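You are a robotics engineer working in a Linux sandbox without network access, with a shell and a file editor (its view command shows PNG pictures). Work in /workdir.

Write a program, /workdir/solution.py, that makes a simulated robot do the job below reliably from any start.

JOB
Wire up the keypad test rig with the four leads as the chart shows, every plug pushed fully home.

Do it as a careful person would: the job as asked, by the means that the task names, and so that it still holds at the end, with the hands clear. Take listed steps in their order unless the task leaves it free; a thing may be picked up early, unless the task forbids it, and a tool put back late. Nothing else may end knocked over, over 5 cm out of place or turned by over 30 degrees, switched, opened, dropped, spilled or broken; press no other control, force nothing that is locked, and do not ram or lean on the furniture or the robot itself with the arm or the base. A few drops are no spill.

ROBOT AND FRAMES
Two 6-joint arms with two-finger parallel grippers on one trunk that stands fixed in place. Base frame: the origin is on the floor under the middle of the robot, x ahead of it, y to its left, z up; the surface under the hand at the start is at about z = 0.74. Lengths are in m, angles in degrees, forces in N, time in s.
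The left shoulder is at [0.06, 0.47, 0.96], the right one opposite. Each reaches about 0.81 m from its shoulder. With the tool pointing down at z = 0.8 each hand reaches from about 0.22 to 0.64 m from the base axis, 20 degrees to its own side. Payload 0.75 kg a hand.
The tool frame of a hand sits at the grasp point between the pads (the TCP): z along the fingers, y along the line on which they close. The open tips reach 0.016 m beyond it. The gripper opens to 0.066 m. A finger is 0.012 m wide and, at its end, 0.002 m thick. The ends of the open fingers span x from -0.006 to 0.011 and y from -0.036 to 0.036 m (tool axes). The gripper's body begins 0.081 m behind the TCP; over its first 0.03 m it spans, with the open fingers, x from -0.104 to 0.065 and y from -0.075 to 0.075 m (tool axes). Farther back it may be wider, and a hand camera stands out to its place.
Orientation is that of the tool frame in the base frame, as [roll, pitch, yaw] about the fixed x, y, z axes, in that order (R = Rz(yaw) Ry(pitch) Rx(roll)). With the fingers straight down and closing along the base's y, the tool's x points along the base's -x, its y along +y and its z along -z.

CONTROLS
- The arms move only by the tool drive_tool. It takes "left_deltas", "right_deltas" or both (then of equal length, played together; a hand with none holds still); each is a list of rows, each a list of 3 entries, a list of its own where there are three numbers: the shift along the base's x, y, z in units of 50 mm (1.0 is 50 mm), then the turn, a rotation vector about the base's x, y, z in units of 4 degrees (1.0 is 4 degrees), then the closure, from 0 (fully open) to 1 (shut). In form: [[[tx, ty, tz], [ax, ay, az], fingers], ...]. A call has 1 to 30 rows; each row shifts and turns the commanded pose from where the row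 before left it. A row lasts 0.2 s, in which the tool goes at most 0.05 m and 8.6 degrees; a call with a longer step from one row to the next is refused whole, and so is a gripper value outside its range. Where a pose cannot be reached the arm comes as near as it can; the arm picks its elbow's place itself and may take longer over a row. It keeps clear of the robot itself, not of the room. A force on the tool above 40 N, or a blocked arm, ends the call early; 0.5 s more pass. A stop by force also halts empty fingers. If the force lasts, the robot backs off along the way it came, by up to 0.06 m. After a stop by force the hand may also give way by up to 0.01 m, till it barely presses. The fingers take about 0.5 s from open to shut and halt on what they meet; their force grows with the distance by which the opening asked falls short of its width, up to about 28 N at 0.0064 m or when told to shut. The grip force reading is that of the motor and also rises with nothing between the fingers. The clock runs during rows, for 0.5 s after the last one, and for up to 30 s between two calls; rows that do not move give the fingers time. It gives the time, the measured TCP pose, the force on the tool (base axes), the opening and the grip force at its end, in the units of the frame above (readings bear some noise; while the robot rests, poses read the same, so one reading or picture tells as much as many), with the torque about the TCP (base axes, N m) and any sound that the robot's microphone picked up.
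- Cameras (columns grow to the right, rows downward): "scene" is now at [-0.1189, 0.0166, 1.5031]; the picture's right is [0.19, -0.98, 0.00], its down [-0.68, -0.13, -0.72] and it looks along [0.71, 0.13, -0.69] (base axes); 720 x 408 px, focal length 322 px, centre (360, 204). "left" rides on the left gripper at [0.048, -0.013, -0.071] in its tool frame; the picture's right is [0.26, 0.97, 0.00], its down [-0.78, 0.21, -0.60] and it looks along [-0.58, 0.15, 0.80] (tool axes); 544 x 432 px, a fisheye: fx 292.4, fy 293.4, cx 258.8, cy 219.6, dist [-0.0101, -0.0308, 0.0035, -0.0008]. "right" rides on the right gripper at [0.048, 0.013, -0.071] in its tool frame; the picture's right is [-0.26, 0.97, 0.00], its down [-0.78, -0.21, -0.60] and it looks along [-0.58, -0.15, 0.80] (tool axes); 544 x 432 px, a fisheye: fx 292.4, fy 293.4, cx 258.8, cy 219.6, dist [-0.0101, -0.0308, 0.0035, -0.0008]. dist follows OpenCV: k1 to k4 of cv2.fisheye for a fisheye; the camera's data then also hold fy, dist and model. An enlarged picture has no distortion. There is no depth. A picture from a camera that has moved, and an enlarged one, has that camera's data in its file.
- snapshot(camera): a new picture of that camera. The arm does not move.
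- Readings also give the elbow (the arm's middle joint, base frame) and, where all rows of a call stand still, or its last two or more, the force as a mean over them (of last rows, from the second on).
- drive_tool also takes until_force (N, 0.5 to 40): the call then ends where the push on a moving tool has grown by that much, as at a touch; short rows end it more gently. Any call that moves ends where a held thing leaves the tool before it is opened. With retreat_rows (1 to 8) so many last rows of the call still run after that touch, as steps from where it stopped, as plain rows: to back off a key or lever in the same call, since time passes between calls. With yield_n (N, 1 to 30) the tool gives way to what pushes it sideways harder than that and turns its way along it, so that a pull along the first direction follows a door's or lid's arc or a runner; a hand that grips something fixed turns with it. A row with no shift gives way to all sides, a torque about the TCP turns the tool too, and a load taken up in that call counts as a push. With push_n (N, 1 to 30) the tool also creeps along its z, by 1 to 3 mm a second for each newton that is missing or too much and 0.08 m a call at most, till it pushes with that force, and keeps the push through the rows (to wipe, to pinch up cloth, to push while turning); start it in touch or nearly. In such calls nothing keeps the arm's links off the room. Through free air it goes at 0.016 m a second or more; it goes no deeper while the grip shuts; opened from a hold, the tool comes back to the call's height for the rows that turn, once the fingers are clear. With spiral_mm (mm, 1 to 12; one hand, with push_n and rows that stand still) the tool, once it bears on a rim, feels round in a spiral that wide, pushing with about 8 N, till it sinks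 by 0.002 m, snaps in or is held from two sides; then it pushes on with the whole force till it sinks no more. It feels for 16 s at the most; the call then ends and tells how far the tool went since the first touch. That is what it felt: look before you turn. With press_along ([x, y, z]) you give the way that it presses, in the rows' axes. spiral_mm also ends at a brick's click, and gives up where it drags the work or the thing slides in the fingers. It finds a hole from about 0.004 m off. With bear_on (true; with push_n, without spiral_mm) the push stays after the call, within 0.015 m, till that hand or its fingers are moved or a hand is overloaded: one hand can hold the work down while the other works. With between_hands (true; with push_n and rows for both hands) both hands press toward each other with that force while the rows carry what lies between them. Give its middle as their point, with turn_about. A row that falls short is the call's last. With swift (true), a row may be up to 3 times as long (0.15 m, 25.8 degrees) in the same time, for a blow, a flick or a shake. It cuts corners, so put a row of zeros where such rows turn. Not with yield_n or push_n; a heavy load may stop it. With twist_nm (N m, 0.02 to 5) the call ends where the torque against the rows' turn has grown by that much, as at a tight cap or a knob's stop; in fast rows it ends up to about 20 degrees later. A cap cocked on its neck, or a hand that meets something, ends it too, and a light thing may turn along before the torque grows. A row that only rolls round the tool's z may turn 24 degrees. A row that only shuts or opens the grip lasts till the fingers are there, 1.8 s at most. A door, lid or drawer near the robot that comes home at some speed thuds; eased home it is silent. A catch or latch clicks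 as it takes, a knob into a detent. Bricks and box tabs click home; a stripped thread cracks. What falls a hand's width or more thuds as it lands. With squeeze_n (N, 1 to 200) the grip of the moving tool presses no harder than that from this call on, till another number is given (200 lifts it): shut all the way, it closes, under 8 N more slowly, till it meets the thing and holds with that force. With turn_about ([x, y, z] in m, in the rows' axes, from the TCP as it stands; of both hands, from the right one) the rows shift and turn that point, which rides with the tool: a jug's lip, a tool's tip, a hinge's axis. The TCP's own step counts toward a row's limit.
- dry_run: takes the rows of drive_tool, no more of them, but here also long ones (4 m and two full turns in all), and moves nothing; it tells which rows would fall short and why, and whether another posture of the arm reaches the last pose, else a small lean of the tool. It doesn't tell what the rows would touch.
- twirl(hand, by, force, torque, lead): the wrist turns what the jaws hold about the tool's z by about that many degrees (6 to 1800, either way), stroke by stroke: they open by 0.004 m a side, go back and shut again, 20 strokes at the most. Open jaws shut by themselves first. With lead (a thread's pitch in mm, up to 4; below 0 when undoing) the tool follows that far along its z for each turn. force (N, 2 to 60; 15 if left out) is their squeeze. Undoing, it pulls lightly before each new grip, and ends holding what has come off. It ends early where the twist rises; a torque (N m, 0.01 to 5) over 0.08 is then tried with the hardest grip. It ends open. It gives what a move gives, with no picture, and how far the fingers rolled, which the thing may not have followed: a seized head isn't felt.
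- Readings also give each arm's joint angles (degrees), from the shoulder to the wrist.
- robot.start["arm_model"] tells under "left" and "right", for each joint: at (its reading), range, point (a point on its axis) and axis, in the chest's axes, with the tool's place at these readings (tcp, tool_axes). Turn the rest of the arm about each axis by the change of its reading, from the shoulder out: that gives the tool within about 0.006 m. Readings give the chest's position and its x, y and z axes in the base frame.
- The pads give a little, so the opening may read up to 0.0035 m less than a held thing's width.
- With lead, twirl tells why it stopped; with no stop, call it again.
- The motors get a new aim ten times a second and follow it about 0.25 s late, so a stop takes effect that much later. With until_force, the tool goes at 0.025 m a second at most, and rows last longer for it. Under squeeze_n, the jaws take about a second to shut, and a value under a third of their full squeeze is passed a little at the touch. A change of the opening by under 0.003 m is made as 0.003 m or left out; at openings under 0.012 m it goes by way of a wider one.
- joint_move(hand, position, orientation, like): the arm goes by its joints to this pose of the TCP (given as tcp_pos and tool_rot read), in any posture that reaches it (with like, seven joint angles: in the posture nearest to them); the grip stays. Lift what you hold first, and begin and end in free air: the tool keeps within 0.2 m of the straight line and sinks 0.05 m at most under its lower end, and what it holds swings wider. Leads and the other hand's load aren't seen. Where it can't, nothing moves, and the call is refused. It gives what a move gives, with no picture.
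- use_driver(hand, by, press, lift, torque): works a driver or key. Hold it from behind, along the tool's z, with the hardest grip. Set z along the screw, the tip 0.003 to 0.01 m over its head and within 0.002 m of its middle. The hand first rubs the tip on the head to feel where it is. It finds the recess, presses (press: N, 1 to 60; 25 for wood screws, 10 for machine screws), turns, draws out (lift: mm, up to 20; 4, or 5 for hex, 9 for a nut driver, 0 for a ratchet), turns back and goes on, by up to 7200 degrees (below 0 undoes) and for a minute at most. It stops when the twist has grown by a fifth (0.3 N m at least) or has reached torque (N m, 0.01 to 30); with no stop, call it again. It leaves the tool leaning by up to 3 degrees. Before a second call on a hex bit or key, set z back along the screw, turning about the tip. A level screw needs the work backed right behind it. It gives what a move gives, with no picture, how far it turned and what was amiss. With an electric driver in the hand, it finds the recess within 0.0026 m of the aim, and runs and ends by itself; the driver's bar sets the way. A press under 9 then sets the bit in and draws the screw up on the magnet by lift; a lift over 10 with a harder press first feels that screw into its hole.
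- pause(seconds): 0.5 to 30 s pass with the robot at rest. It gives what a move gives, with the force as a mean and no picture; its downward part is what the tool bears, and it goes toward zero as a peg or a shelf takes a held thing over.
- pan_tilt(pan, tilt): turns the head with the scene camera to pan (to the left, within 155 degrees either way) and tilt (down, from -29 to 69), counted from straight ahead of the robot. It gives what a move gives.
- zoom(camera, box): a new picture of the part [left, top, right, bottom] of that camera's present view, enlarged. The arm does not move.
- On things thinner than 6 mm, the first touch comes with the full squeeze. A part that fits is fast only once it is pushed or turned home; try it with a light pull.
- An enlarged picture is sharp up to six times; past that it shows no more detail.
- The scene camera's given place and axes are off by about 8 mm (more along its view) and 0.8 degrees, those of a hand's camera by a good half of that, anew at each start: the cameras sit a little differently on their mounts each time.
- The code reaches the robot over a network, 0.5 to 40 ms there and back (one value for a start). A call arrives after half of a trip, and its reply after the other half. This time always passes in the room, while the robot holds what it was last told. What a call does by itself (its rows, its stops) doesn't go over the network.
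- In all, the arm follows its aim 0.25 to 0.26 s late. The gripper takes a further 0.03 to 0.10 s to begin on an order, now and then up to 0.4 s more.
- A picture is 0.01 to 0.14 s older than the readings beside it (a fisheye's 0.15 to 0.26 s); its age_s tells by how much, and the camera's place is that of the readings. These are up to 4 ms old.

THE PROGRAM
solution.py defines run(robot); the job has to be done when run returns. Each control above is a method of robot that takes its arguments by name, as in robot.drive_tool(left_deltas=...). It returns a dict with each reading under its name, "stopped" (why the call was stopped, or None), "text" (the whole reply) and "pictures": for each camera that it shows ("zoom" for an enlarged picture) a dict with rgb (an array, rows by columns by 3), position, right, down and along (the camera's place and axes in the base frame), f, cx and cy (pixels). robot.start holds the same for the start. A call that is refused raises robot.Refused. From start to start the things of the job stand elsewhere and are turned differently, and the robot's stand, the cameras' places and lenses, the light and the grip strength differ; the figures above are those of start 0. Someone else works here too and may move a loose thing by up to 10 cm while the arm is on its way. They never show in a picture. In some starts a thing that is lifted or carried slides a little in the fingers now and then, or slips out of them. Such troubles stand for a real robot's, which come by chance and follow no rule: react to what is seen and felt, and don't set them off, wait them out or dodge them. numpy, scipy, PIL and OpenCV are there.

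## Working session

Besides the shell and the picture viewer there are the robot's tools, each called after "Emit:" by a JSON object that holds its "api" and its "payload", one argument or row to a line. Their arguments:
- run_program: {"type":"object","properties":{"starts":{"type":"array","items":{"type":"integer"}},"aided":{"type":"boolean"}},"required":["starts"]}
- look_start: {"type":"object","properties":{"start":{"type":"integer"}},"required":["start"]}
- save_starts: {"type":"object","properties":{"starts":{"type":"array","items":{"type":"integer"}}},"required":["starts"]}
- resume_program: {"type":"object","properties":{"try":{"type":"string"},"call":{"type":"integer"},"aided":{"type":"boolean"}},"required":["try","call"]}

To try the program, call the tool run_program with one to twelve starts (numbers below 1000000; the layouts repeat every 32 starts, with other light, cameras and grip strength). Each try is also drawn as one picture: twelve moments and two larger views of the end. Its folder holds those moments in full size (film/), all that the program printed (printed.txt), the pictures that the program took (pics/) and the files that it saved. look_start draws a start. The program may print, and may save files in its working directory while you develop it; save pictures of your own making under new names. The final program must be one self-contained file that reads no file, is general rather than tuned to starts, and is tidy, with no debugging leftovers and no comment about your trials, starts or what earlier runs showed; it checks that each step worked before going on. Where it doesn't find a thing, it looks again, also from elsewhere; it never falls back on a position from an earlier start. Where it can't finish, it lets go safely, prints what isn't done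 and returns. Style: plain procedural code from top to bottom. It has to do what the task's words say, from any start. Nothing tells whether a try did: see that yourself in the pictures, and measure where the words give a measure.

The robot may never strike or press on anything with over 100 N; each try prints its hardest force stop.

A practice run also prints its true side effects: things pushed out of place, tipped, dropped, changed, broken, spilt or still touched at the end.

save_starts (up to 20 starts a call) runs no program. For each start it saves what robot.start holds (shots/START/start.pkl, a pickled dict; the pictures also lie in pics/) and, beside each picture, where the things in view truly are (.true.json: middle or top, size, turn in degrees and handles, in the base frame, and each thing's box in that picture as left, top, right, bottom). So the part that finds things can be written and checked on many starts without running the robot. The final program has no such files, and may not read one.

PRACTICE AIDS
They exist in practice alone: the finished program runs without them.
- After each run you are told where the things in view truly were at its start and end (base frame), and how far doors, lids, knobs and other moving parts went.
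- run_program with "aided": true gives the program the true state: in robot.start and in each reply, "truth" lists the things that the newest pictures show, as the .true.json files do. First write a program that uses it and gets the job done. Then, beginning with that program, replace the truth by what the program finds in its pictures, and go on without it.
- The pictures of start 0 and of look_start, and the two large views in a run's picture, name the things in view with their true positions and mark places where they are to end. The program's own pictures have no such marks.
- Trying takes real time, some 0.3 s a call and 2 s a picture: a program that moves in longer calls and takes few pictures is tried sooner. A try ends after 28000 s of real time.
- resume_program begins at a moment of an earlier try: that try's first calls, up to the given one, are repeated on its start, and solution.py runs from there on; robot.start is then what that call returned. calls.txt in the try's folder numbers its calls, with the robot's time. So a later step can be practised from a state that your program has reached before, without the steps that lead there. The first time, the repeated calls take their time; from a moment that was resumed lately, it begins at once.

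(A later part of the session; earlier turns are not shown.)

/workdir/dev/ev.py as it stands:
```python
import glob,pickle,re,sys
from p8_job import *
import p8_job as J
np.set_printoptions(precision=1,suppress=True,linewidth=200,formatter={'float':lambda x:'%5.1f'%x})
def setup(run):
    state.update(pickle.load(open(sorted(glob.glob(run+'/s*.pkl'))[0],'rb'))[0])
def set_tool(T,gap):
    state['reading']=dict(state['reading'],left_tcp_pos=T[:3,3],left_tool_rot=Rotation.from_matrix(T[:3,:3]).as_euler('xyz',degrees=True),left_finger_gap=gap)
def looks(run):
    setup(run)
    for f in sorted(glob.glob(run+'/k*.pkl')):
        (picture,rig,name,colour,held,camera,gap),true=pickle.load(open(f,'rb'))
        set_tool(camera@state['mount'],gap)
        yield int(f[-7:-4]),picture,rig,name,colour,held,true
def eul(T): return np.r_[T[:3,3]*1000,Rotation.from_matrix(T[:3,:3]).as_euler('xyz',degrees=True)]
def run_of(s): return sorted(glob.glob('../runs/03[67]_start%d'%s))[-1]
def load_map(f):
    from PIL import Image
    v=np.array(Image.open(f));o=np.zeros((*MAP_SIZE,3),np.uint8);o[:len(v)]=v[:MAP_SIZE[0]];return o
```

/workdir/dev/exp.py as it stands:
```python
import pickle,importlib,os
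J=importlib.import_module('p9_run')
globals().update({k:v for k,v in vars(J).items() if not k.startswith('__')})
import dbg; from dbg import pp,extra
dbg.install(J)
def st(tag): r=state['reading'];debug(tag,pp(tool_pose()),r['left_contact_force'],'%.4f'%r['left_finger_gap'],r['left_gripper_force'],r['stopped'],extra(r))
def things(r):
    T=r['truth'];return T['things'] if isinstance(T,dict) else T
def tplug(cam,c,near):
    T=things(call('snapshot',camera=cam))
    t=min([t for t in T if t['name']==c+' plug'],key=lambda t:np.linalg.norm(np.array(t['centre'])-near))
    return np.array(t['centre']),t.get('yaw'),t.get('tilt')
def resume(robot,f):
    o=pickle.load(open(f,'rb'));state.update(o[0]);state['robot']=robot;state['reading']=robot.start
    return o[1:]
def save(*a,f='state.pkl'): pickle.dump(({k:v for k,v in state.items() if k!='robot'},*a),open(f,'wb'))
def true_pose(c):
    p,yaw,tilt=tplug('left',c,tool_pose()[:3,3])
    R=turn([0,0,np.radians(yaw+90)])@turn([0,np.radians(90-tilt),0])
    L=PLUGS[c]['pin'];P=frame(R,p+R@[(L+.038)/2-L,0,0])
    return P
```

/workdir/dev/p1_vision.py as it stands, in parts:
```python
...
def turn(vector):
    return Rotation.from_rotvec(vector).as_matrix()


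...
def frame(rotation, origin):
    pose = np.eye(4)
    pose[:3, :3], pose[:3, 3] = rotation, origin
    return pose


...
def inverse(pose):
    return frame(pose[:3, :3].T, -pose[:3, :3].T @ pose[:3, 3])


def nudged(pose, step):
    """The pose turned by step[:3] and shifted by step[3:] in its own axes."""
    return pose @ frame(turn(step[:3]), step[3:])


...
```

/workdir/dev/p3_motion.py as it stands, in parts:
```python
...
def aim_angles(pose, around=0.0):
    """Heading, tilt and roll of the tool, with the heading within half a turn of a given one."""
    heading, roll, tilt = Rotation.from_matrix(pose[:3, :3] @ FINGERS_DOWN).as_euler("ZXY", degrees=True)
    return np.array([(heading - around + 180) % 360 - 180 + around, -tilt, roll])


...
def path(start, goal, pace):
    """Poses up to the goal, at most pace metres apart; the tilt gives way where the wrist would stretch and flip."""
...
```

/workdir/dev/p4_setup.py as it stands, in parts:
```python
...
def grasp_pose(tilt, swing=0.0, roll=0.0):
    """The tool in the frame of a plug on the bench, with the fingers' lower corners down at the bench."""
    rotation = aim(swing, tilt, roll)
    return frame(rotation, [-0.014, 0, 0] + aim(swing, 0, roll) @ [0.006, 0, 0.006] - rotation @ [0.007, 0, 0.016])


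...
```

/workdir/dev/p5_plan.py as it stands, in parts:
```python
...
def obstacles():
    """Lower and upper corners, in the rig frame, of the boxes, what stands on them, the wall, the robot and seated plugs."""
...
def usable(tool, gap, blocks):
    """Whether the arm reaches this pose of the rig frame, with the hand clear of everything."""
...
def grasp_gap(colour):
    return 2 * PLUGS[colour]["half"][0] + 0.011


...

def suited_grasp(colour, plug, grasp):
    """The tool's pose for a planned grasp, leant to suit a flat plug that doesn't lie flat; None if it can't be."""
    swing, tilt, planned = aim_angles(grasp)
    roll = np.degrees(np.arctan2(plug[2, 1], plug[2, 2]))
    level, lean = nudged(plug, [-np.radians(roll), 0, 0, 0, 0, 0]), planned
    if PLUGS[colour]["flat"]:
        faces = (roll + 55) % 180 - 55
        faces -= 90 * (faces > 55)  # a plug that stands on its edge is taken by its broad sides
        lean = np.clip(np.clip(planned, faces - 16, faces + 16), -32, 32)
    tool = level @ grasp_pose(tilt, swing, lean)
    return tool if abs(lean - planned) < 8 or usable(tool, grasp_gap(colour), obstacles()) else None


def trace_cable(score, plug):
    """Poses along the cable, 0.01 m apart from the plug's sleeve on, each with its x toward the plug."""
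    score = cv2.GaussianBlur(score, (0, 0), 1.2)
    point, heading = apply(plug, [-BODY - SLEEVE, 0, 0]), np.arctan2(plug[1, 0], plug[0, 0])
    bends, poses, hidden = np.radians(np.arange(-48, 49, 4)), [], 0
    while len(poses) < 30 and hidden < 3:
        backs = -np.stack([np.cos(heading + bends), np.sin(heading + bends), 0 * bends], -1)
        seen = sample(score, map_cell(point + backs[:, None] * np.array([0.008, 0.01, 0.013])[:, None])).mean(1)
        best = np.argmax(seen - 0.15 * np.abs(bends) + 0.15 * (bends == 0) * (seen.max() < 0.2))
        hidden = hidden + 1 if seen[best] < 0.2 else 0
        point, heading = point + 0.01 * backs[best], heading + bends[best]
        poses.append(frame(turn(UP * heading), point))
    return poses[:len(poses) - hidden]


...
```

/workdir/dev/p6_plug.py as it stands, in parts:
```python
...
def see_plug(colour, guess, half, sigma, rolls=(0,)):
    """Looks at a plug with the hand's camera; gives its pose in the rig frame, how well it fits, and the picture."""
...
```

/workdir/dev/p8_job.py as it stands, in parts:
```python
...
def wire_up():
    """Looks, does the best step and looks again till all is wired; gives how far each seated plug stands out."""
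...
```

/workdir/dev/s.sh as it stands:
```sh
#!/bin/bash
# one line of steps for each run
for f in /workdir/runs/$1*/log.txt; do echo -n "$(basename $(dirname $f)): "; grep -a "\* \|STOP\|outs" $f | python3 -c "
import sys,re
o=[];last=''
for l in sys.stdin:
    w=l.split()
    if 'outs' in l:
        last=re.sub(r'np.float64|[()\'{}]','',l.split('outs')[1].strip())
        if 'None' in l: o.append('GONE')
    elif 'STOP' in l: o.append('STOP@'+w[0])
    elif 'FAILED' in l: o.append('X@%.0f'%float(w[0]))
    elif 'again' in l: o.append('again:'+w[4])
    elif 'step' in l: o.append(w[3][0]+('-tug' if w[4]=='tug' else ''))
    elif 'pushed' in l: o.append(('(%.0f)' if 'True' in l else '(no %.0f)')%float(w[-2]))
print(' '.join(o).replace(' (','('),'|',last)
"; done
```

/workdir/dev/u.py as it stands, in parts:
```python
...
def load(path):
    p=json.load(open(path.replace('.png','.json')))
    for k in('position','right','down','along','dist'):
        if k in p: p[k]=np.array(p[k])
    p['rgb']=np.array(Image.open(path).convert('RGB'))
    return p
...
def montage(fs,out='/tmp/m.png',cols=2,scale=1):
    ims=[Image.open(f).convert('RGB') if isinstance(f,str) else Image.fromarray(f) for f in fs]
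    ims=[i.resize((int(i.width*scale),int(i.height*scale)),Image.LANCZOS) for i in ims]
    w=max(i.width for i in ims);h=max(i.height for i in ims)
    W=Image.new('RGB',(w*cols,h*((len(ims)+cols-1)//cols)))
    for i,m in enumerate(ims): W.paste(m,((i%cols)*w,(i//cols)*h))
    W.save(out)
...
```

Emit:
{"api": "resume_program", "payload": {
  "try": "061_start67",
  "call": 432
}}

```text
start 67: the program ran to its end; ended at 991 s after 219 calls; force stops 0; side effects: none; picture: runs/066_start67/film.png
truly, at the start (base frame, m): red lead middle [0.402, 0.269, 0.743]; red plug middle [0.395, 0.45, 0.746], turned 5.0 degrees; red plug middle [0.414, 0.088, 0.746], turned -170.0 degrees; yellow lead middle [0.422, 0.134, 0.743]; yellow plug middle [0.436, 0.372, 0.746], turned -4.0 degrees; yellow plug middle [0.41, -0.104, 0.746], turned 177.0 degrees; green lead middle [0.375, 0.142, 0.743]; green plug middle [0.372, 0.381, 0.746], turned 1.0 degrees; green plug middle [0.378, -0.097, 0.746], turned -179.0 degrees; blue lead middle [0.262, 0.185, 0.742]; blue plug middle [0.261, 0.459, 0.746], turned 0.0 degrees; blue plug middle [0.263, -0.088, 0.746], turned -180.0 degrees
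truly, at the end (base frame, m): red lead middle [0.392, 0.077, 0.78]; red plug middle [0.461, 0.087, 0.785], turned -90.0 degrees; red plug middle [0.461, -0.004, 0.785], turned 89.0 degrees; yellow lead middle [0.379, 0.235, 0.756]; yellow plug middle [0.376, 0.386, 0.75], turned -121.0 degrees; yellow plug middle [0.463, 0.035, 0.747], turned 17.0 degrees; green lead middle [0.387, 0.214, 0.767]; green plug middle [0.463, 0.337, 0.785], turned -90.0 degrees; green plug middle [0.463, 0.139, 0.785], turned -90.0 degrees; blue lead middle [0.343, 0.336, 0.756]; blue plug middle [0.462, 0.493, 0.785], turned -90.0 degrees; blue plug middle [0.462, 0.191, 0.785], turned -90.0 degrees; top frame middle [0.41, -0.342, 0.761], turned -90.0 degrees; green membrane middle [0.41, -0.43, 0.757], turned -90.0 degrees; parts rest middle [0.41, -0.43, 0.748], turned -90.0 degrees; blue dome sheet middle [0.41, -0.518, 0.759], turned -90.0 degrees
```

```bash
cd /workdir/dev; ./s.sh 066;  cut -c1-200 ../runs/066_start67/log.txt | grep -v "   push\|  at \|touch\|pull\|outs\|cable\|aside\|preload\|survey\|socket\|miss" | head -70; python -c "
from u import *
r='../runs/066_start67/'
import glob
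fs=[f for f in sorted(glob.glob(r+'m*.png'))]
a=[np.array(Image.open(f))[:280,100:900] for f in fs]
montage(a,cols=2,scale=.9)
"
```

```text
066_start67: y r X@652 y-tug y r X@742 y r X@791 y-tug y X@847 y-tug X@890 y-tug y X@984 | TRIG: -0.4, START: -0.2, LAMP: -0.2, 5 V: -0.4, A: -0.1, COLS: 0.3
 611.2    options yellow [(array([-210.17,  -67.43]), -120), (array([ -63.61, -271.17]), -112)] 0 [(1.7, 'connect'), (11.6, 'tug')]
 611.2  * step yellow connect 1.68 [-210.17  -67.43] [ 0. 20.  0.] C [-229.55  283.45]
 620.6 #002 plug yellow 0.99 roll 90
 620.6    off [-9.03  4.24 -3.99] mm [89.46  4.01  3.6 ] deg
 622.3 #003 plug yellow 0.95 roll 0
 622.3    off [ 1.91  1.09 -0.94] mm [-0.38  0.05 -0.89] deg
 623.6 #004 plug yellow 1.00 roll 0
 623.6    off [0.71 0.32 0.01] mm [0.04 0.03 1.04] deg
 631.4    down [-2.06 -1.54  1.96] mm [-89.68   0.01  -0.09] deg [-116.26   16.05   -0.54] [-1.3  2.1  2.4]
 632.8    shut 0.0118 [-2.9  2.1  2. ]
 632.8  * step roll yellow -1 [-140.   110.   -22.7] mm [-128.     0.   169.4] deg
 646.7    rolled [-139.67  109.97  -22.84] mm [-127.86   -0.02  169.45] deg [-5.2 -0.4  5.2]
 651.6  * FAILED
 657.2    options yellow [(array([-178.73,   49.64]), -100), (array([ -60.9 , -258.11]), -104)] 0 [(12.5, 'connect'), (4.7, 'tug'), (11.6, 'tug')]
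 657.2  * step yellow tug 4.68 [-158.35  100.02] [ 0. 22.  0.] 0.02 [-98.73 120.47]
 685.3    carried 0.0026
 700.5    options yellow [(array([-152.82,   93.09]), -160), (array([ -61.31, -258.74]), -106)] 0 [(3.5, 'connect'), (13.6, 'tug')]
 700.5  * step yellow connect 3.51 [-152.82   93.09] [ 0. 20.  0.] C [-237.95  273.47]
 711.6 #010 plug yellow 1.00 roll 90
 711.6    off [-8.08 -6.07 -3.05] mm [102.26   3.1    5.1 ] deg
 713.2 #011 plug yellow 1.00 roll 0
 713.2    off [ 0.81 -0.76 -1.51] mm [ 1.35  0.16 -0.92] deg
 714.5 #012 plug yellow 0.96 roll 0
 714.5    off [-0.12  0.29 -0.65] mm [-0.31 -0.08 -1.07] deg
 722.3    down [ 1.31 -1.67  1.35] mm [-103.64    0.13    0.19] deg [-154.26   15.2    -0.3 ] [-3.3  2.7 10.5]
 723.7    shut 0.0120 [-2.1  4.7 11.4]
 723.7  * step roll yellow 1 [-120.   230.   -22.7] mm [128.     0.   141.52] deg
 736.8    rolled [-120.08  228.02  -22.94] mm [127.89   0.12 141.63] deg [-3.7  2.7  4.1]
 741.9  * FAILED
 747.3    options yellow [(array([-104.59,  215.41]), -145), (array([ -33.53, -149.24]), -92)] 0 [(7.0, 'connect'), (13.9, 'tug')]
 747.3  * step yellow connect 7.04 [-104.59  215.41] [-8. 20. 16.] C [-90.2  228.47]
 758.0 #014 plug yellow 0.53 roll -45
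 758.0    off [ -6.39 -14.64  -9.54] mm [84.85  2.55  3.4 ] deg
 760.0 #015 plug yellow 1.00 roll 0
 760.0    off [ 1.94  1.34 -5.24] mm [ 1.16  0.34 -1.29] deg
 761.3 #016 plug yellow 1.00 roll 0
 761.3    off [ 1.17  1.02 -0.64] mm [-0.37 -0.24  0.78] deg
 768.5    down [-0.82  2.3  -1.28] mm [-90.53   0.22  -0.56] deg [-149.88   17.01   10.65] [-8.   2.  11.4]
 769.9    shut 0.0120 [-3.9  0.4  4.7]
 769.9  * step roll yellow -1 [-120.   260.   -22.7] mm [-128.      0.   -162.64] deg
 785.9    rolled [-120.53  261.28  -21.47] mm [-128.25    0.25 -162.44] deg [-3.8 -1.4  4.9]
 791.1  * FAILED
 796.2    options yellow [(array([-118.04,  229.38]), -29), (array([ -12.76, -144.58]), -78)] 0 [(10.6, 'connect'), (6.7, 'tug'), (14.6, 'tug')]
 796.2  * step yellow tug 6.70 [-158.62  207.38] [ 0. 22.  0.] 0.02 [-139.61  238.7 ]
 822.8    carried 0.0026
 837.6    options yellow [(array([-106.85,  249.94]), -20), (array([ -12.88, -139.59]), -75)] 0 [(7.1, 'connect'), (16.3, 'tug')]
 837.6  * step yellow connect 7.10 [-106.85  249.94] [-15.  20. -16.] C [-179.65  377.18]
 844.6 #022 plug yellow 0.99 roll -45
 844.6    off [-12.82  18.19  -6.27] mm [-53.46   4.57   1.48] deg
 847.0 #023 plug yellow 1.00 roll 0
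 847.0    off [ 2.07  2.27 -4.92] mm [0.08 0.93 0.63] deg
 847.0  * FAILED
 854.3    options yellow [(array([-106.82,  249.94]), -20), (array([ -12.88, -139.59]), -75)] 0 [(11.1, 'connect'), (9.3, 'tug'), (16.3, 'tug')]
 860.4    options yellow [(array([-102.26,  269.91]), -18)] 0 [(15.7, 'connect'), (8.7, 'tug')]
 860.4  * step yellow tug 8.66 [-146.22  253.32] [ 0. 22.  0.] 0.02 [-119.37  278.8 ]
 889.5  * FAILED
 898.4    options yellow [(array([-106.62,  248.43]), -20), (array([ -12.81, -139.93]), -76)] 0 [(11.1, 'connect'), (11.3, 'tug'), (18.3, 'tug')]
 904.4    options yellow [(array([-101.75,  267.87]), -20)] 0 [(15.2, 'connect'), (11.3, 'tug')]
 913.0    options yellow [(array([  -9.29, -121.55]), -84)] 0 []
 918.2    options yellow [(array([-103.33,  266.  ]), -18)] 0 [(15.7, 'connect'), (10.7, 'tug')]
 918.2  * step yellow tug 10.70 [-140.8   228.71] [ 0. 22.  0.] 0.02 [-119.65  198.69]
 944.3    carried 0.0026
 957.1    options yellow [(array([-86.8 , 215.27]), -30), (array([ -12.96, -143.37]), -80)] 0 [(10.4, 'connect'), (12.7, 'tug'), (20.6, 'tug')]
 972.0    options yellow [(array([-77.6 , 228.43]), -22)] 0 [(11.2, 'connect')]
 977.2    options yellow [(array([-77.99, 229.41]), -28)] 0 [(11.5, 'connect')]
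 977.2  * step yellow connect 10.39 [-86.8  215.27] [-15.  20.  -8.] C [-201.55  392.59]
 983.5 #041 plug yellow 0.99 roll -45
 983.5    off [-11.76  15.8   -4.6 ] mm [-54.98   4.05   0.98] deg
 983.5  * FAILED
```

View /tmp/m.png

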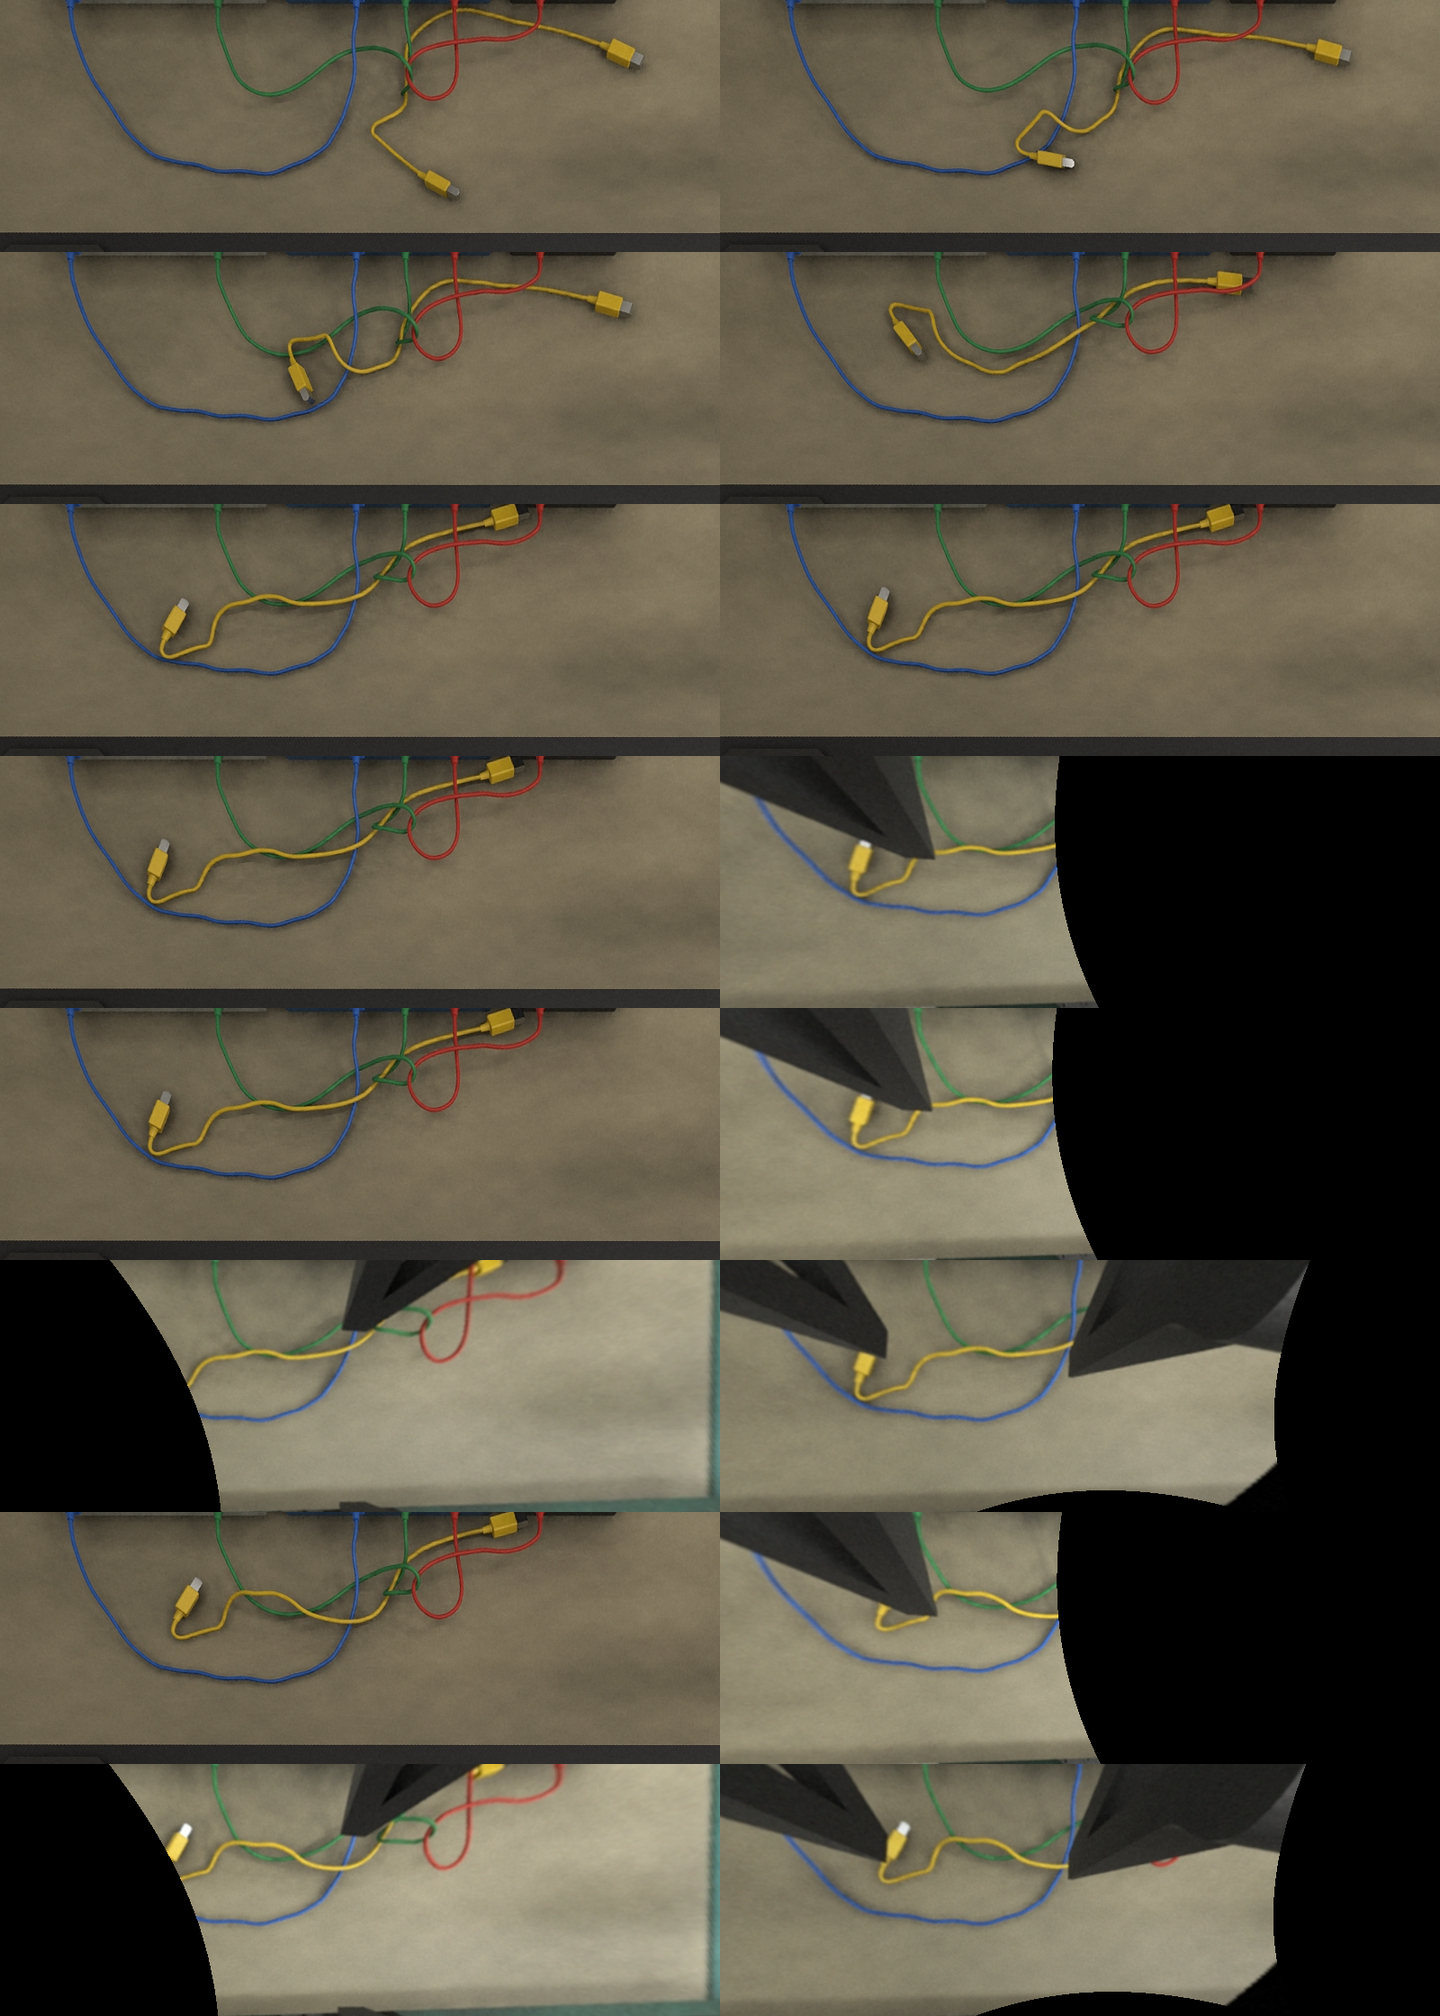

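```bash
cd /workdir/dev; python - <<'E'
s=open('p5_plan.py').read()
old=s[s.index('def suited_grasp('):s.index('def trace_cable(')]
new='''def suited_grasp(colour, plug, grasp):
    """The tool's pose for a planned grasp, leant to suit a flat plug that doesn't lie flat; None if it can't be."""
    tilt, planned = aim_angles(grasp)[1:]
    roll = np.degrees(np.arctan2(plug[2, 1], plug[2, 2]))
    level, faces = nudged(plug, [-np.radians(roll), 0, 0, 0, 0, 0]), (roll + 90) % 180 - 90
    if not PLUGS[colour]["flat"] or abs(faces - planned) < 20:
        return level @ grasp
    ways = []
    for swing, lean, lower in itertools.product((0, 8, -8, 15, -15), range(-42, 43, 6), (0, 4)):
        askew = abs(lean - faces)
        cost = askew if askew < 23 else 100 + abs(askew - 90)  # failing the narrow sides, the broad ones
        if cost < 123:
            ways.append((cost + 0.8 * abs(lean) + abs(swing) + 3 * lower, level @ grasp_pose(tilt - lower, swing, lean)))
    blocks = obstacles()
    return next((tool for _, tool in sorted(ways, key=lambda way: way[0]) if usable(tool, grasp_gap(colour), blocks)), None)


'''
s=s.replace(old,new)
open('p5_plan.py','w').write(s)
E
grep -a "survey call" ../runs/066_start67/log.txt | sed -n 5,7p; cat > t.py <<'E'
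from ev import *
state.update(pickle.load(open('../runs/066_start67/s021.pkl','rb'))[0]);state['tried']=[]
for x,y,h in ((-.107,.26,-20),(-.14,.11,-10),(-.117,-.126,20),(-.2,-.07,-120)):
  for r in (0,25,-40,-54,54,63,-70,90):
    p=nudged(frame(turn(UP*np.radians(h)),[x,y,-.037]),[np.radians(r),0,0,0,0,0])
    t=suited_grasp('yellow',p,grasp_pose(20))
    print(x,y,h,r,None if t is None else aim_angles(t))
E
python t.py
```

```text
 796.2 #017 survey call 541
 837.6 #021 survey call 566
 854.3 #024 survey call 577
-0.107 0.26 -20 0 [-20.0  20.0   0.0]
-0.107 0.26 -20 25 [ -5.0  20.0  30.0]
-0.107 0.26 -20 -40 [-20.0  20.0 -36.0]
-0.107 0.26 -20 -54 [-20.0  20.0 -42.0]
-0.107 0.26 -20 54 [-12.0  20.0  42.0]
-0.107 0.26 -20 63 [-12.0  20.0  42.0]
-0.107 0.26 -20 -70 [ -5.0  20.0  30.0]
-0.107 0.26 -20 90 [-35.0  20.0 -12.0]
-0.14 0.11 -10 0 [-10.0  20.0  -0.0]
-0.14 0.11 -10 25 [-10.0  20.0  24.0]
-0.14 0.11 -10 -40 [-10.0  20.0  30.0]
-0.14 0.11 -10 -54 [-10.0  20.0  30.0]
-0.14 0.11 -10 54 [ -2.0  20.0  42.0]
-0.14 0.11 -10 63 [ -2.0  20.0  42.0]
-0.14 0.11 -10 -70 [-10.0  20.0  18.0]
-0.14 0.11 -10 90 [ -2.0  20.0   6.0]
-0.117 -0.126 20 0 [ 20.0  20.0   0.0]
-0.117 -0.126 20 25 [ 20.0  20.0  18.0]
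-0.117 -0.126 20 -40 [ 20.0  20.0 -24.0]
-0.117 -0.126 20 -54 [ 20.0  20.0  18.0]
-0.117 -0.126 20 54 [ 20.0  20.0 -24.0]
-0.117 -0.126 20 63 [ 20.0  20.0 -24.0]
-0.117 -0.126 20 -70 [ 20.0  20.0  18.0]
-0.117 -0.126 20 90 [ 20.0  20.0   0.0]
-0.2 -0.07 -120 0 [-120.0  20.0   0.0]
-0.2 -0.07 -120 25 [-120.0  20.0   6.0]
-0.2 -0.07 -120 -40 [-120.0  20.0 -30.0]
-0.2 -0.07 -120 -54 [-105.0  20.0 -36.0]
-0.2 -0.07 -120 54 [-120.0  20.0 -30.0]
-0.2 -0.07 -120 63 [-120.0  20.0 -24.0]
-0.2 -0.07 -120 -70 [-120.0  20.0   6.0]
-0.2 -0.07 -120 90 [-120.0  20.0   0.0]
```

```bash
cd /workdir; head -3 runs/066_start67/calls.txt; awk '$1>=564 && $1<=568' runs/066_start67/calls.txt; cat > /workdir/solution.py <<'E'
import sys; sys.path.insert(0,'/workdir/dev')
from exp import *
import p8_job
def run(robot):
    resume(robot,'/workdir/runs/066_start67/s021.pkl')
    state['tried']=[]
    p8_job.MOST_STEPS=7
    wire_up()
E
```

```text
1 4.4 s drive_tool
2 7.3 s drive_tool
3 7.3 s zoom
564 837.7 s zoom
565 838.1 s zoom
566 838.1 s zoom
567 842.9 s drive_tool
568 844.6 s drive_tool
```

Emit:
{"api": "resume_program", "payload": {
  "try": "066_start67",
  "call": 566
}}

```text
start 67: the program ran to its end; ended at 1185 s after 201 calls; force stops 0; side effects: none; picture: runs/067_start67/film.png
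truly, at the start (base frame, m): red lead middle [0.402, 0.269, 0.743]; red plug middle [0.395, 0.45, 0.746], turned 5.0 degrees; red plug middle [0.414, 0.088, 0.746], turned -170.0 degrees; yellow lead middle [0.422, 0.134, 0.743]; yellow plug middle [0.436, 0.372, 0.746], turned -4.0 degrees; yellow plug middle [0.41, -0.104, 0.746], turned 177.0 degrees; green lead middle [0.375, 0.142, 0.743]; green plug middle [0.372, 0.381, 0.746], turned 1.0 degrees; green plug middle [0.378, -0.097, 0.746], turned -179.0 degrees; blue lead middle [0.262, 0.185, 0.742]; blue plug middle [0.261, 0.459, 0.746], turned 0.0 degrees; blue plug middle [0.263, -0.088, 0.746], turned -180.0 degrees
truly, at the end (base frame, m): red lead middle [0.415, 0.099, 0.784]; red plug middle [0.461, 0.088, 0.785], turned -92.0 degrees; red plug middle [0.46, -0.003, 0.785], turned 87.0 degrees; yellow lead middle [0.384, 0.262, 0.764]; yellow plug middle [0.364, 0.435, 0.748], turned -46.0 degrees; yellow plug middle [0.465, 0.059, 0.751], turned -168.0 degrees; green lead middle [0.373, 0.285, 0.763]; green plug middle [0.463, 0.337, 0.785], turned -90.0 degrees; green plug middle [0.463, 0.139, 0.785], turned -90.0 degrees; blue lead middle [0.34, 0.343, 0.756]; blue plug middle [0.462, 0.493, 0.785], turned -90.0 degrees; blue plug middle [0.462, 0.191, 0.785], turned -90.0 degrees; top frame middle [0.41, -0.342, 0.761], turned -90.0 degrees; green membrane middle [0.41, -0.43, 0.757], turned -90.0 degrees; parts rest middle [0.41, -0.43, 0.748], turned -90.0 degrees; blue dome sheet middle [0.41, -0.518, 0.759], turned -90.0 degrees
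```

```bash
cd /workdir/dev; ./s.sh 067;  cut -c1-200 ../runs/067_start67/log.txt | grep -v "   push\|  at \|touch\|pull\|outs\|cable\|aside\|preload\|survey\|socket\|miss" | head -50
```

```text
067_start67: y r X@880 y-tug X@926 y r X@974 y-tug X@1018 y-tug X@1064 y-tug X@1114 y r X@1179 | TRIG: -0.5, START: 0.2, LAMP: -0.1, 5 V: -0.1, A: 0.0, COLS: 0.3
 839.8    options yellow [(array([-191.21,   20.91]), -100), (array([ -41.6 , -252.05]), -100)] 0 [(1.5, 'connect')]
 839.8  * step yellow connect 1.49 [-191.21   20.91] [ 0. 20.  0.] C [-223.32  381.18]
 848.3 #002 plug yellow 0.99 roll 90
 848.3    off [-11.6    8.35  -0.56] mm [111.24   5.52   4.87] deg
 850.2 #003 plug yellow 0.98 roll 0
 850.2    off [ 3.67  0.78 -0.87] mm [1.64 0.68 1.24] deg
 851.7 #004 plug yellow 1.00 roll 0
 851.7    off [-0.92 -1.11  0.28] mm [0.58 0.18 0.23] deg
 860.0    down [-1.91 -0.89  2.52] mm [-107.74   -7.09    2.99] deg [-102.95   16.09    5.38] [-0.8  2.5  8.8]
 861.3    shut 0.0120 [-1.7  0.2  4.8]
 861.3  * step roll yellow -1 [-140.   110.   -22.7] mm [-128.     0.   169.4] deg
 875.0    rolled [-139.7   111.06  -22.9 ] mm [-128.09    0.25  169.49] deg [-5.3  1.6  4.4]
 880.0  * FAILED
 885.6    options yellow [(array([-153.49,   73.08]), -90), (array([ -41.2 , -252.61]), -100)] 0 [(12.7, 'connect'), (4.7, 'tug'), (12.8, 'tug')]
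 885.6  * step yellow tug 4.73 [-136.11  116.72] [ 0. 22.  0.] 0.02 [-139.86  161.35]
 925.5  * FAILED
 938.0    options yellow [(array([-152.  ,   72.67]), -94), (array([ -41.09, -252.65]), -100)] 0 [(7.3, 'connect')]
 938.0  * step yellow connect 7.27 [-152.     72.67] [ 0. 20.  0.] C [-221.39  300.95]
 946.1 #012 plug yellow 0.95 roll 90
 946.1    off [-15.81   6.35   4.17] mm [92.44 -6.17 -0.39] deg
 947.6 #013 plug yellow 0.99 roll 0
 947.6    off [-3.05 -4.26  2.04] mm [-1.08  0.06 -3.88] deg
 949.0 #014 plug yellow 0.99 roll 0
 949.0    off [ 2.07 -0.66 -0.92] mm [-0.83 -0.11  2.17] deg
 956.8    down [-0.54 -2.25  2.07] mm [-90.67  -0.08   0.67] deg [-94.59  25.12  -0.13] [-1.8 -0.4  4.3]
 958.1    shut 0.0120 [-2.7  0.4  4.1]
 958.1  * step roll yellow 1 [-120.   260.   -22.7] mm [128.     0.   147.36] deg
 968.6    rolled [-120.18  260.42  -23.64] mm [127.92  -0.21 147.65] deg [-4.1  2.   4.5]
 973.7  * FAILED
 979.1    options yellow [(array([-85.75, 238.31]), -134), (array([ -15.46, -118.84]), -100)] 0 [(13.9, 'tug')]
 993.2    options yellow [(array([-34.12, 270.81]), 26)] 0 [(9.2, 'connect')]
 998.1  * step yellow tug 15.31 [-81.63  70.27] [ 0. 22.  0.] 0.02 [-160.51  281.26]
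1018.0  * FAILED
1025.6    options yellow [(array([-86.4 , 237.92]), -130), (array([ -15.07, -119.23]), -100)] 0 [(16.1, 'tug')]
1044.6  * step yellow tug 16.05 [-98.34 104.48] [ 0. 22.  0.] 0.02 [-160.43  341.29]
1064.4  * FAILED
1072.4    options yellow [(array([-87.28, 237.61]), -130), (array([ -15.1, -119.1]), -100)] 0 [(18.5, 'tug')]
1091.5  * step yellow tug 18.53 [-109.7   180.35] [ 0. 22.  0.] 0.02 [-179.67  401.32]
1113.8  * FAILED
1122.8    options yellow [(array([-88.68, 235.7 ]), -130), (array([ -15.08, -119.24]), -100)] 0 [(24.2, 'tug')]
1136.9    options yellow [(array([-36.6 , 271.16]), 30)] 0 [(9.2, 'connect')]
1141.9  * step yellow connect 16.38 [-36.6  271.16] [ 0. 20.  0.] C None
1147.6 #040 plug yellow 0.58 roll -45
1147.6    off [-32.23   4.27 -16.08] mm [97.96  7.13 24.1 ] deg
1150.2 #041 plug yellow 0.71 roll -45
1150.2    off [-6.04 11.55 -5.34] mm [-8.39  3.61  6.12] deg
1152.2 #042 plug yellow 0.72 roll -45
1152.2    off [-3.06 -1.96 -0.65] mm [-0.95 -0.7   0.48] deg
1160.4    down [-0.89 -1.71 -1.15] mm [-88.38  -0.27   0.31] deg [55.79 20.23  0.24] [-1.9  0.7  9.4]
1161.8    shut 0.0120 [-2.4  1.3  6.9]
```

```bash
cd /workdir/dev; cat > t.py <<'E'
from ev import *
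import p6_plug
def refit(f):
    p,colour,pose,bench,mount=pickle.load(open(f,'rb'))
    state.update(bench=bench,mount=mount,reading={'left_finger_gap':.031})
    p6_plug.hand_camera=lambda:np.eye(4); p6_plug.close_up=lambda *a:p
    seen,share,_=see_plug(colour,pose,.04,[0.2, 0.06, 0.15, 0.02, 0.02, 0.02],(0,90,45,-45))
    return share,eul(inverse(pose)@seen)
for r in sorted(glob.glob('../runs/04[67]_*')+glob.glob('../runs/05[0]_*')+glob.glob('../runs/061_*')):
    if r.endswith(('047_start32','061_start67')): continue
    L=open(r+'/log.txt',errors='ignore').read().split('\n');out=[]
    for i,l in enumerate(L):
        if re.search(r'step (yellow|blue) connect',l):
            roll=0;sh=[]
            for j in range(i+1,i+7):
                m=re.search(r'off \[.*\] mm \[\s*(\S+)',L[j])
                if m: roll+=float(m.group(1))
                m=re.search(r'plug \w+ (\S+) (\S+)',L[j])
                if m: sh.append(max(map(float,m.groups())))
            out.append('%3.0f%s'%(roll,'' if sh and min(sh)>.8 else '(%s)'%sh))
    print(r[8:],*out)
E
python t.py
```

```text
046_start10   3([1.0, 1.0, 0.77])   1   1   1  -0   2  -0
046_start11   0   0   0   1
046_start12  -1   1  -1   0
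046_start13   0   1  -0   0
046_start14   0 -10   1   2
046_start3  -3   4  -0   0
047_start33  -0  -0  -1   0
047_start34  -0  -0   1  -0
047_start35   1   1   0  11
047_start36  -2  -2  -2  -3   1([0.75, 0.77, 0.83])
047_start37   0   1  -0   1
047_start38  -1   0([0.81, 0.8, 0.89])   0  -1   0
047_start39   1   0   5([0.99, 1.0, 0.77])  -1
050_start32   0  -0  -0  -0
050_start40   0   0   1  -1
050_start41   0   0   1  -0
050_start42   2   2   2  -0
050_start43   0   1   0   2
050_start44  -2   0  -0   0
050_start45   2  -0   1   0
050_start46   0   1   2   0
050_start47   0  -1   0  -1
061_start64   1   0   1   0
061_start65   0  -0  -0   1
061_start66   0  -0  -0  -1
061_start68  -1  -2  -3  -2
061_start69   0   0  -0   1
061_start70  -0  -4   0  -0  -0   0
061_start71  -0   1  -1  -1
```

```bash
cd /workdir/dev; ls; wc -l p*.py; cat build.py
```

```text
__pycache__
a.py
ba0.py
build.py
dbg.py
devsol.py
ev.py
exp.py
kin.py
lib.py
names.py
old
old2
old3
old4
old5
old6
old7
p1_vision.py
p2_rig.py
p2b_bench.py
p3_motion.py
p4_setup.py
p5_plan.py
p6_plug.py
p7_insert.py
p8_job.py
p9_run.py
q.pkl
q.py
q2.py
q3.pkl
q3.py
r1.py
reg0.py
reg1.py
s.sh
t.py
t2.py
t3.py
u.py
viz.py
watch.py
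wig.py
x1.py
  221 p1_vision.py
  180 p2_rig.py
   78 p2b_bench.py
  166 p3_motion.py
  144 p4_setup.py
  225 p5_plan.py
   88 p6_plug.py
  151 p7_insert.py
  298 p8_job.py
   17 p9_run.py
 1568 total
"""Joins the parts into one file without the debugging statements."""
import ast,re,sys,glob
out=[]
for f in sorted(glob.glob('/workdir/dev/p[0-9]*_*.py'),key=lambda f:f.split('/')[-1].replace('_',' ')):
    src=open(f).read();lines=src.split('\n');drop=set()
    for n in ast.walk(ast.parse(src)):
        if isinstance(n,ast.Expr) and isinstance(n.value,ast.Call) and getattr(n.value.func,'id','')=='debug':
            drop|=set(range(n.lineno-1,n.end_lineno))
    keep=[l for i,l in enumerate(lines) if i not in drop and not l.endswith('# DEV') and not re.match(r'from p\d\w* import',l)]
    out.append('\n'.join(keep).strip('\n'))
text=re.sub(r'\n{4,}','\n\n\n','\n\n\n'.join(out))+'\n'
ast.parse(text)
open(sys.argv[1] if len(sys.argv)>1 else '/workdir/solution.py','w').write(text)
print(len(text.split('\n')),'lines; longest',max(map(len,text.split('\n'))))
```

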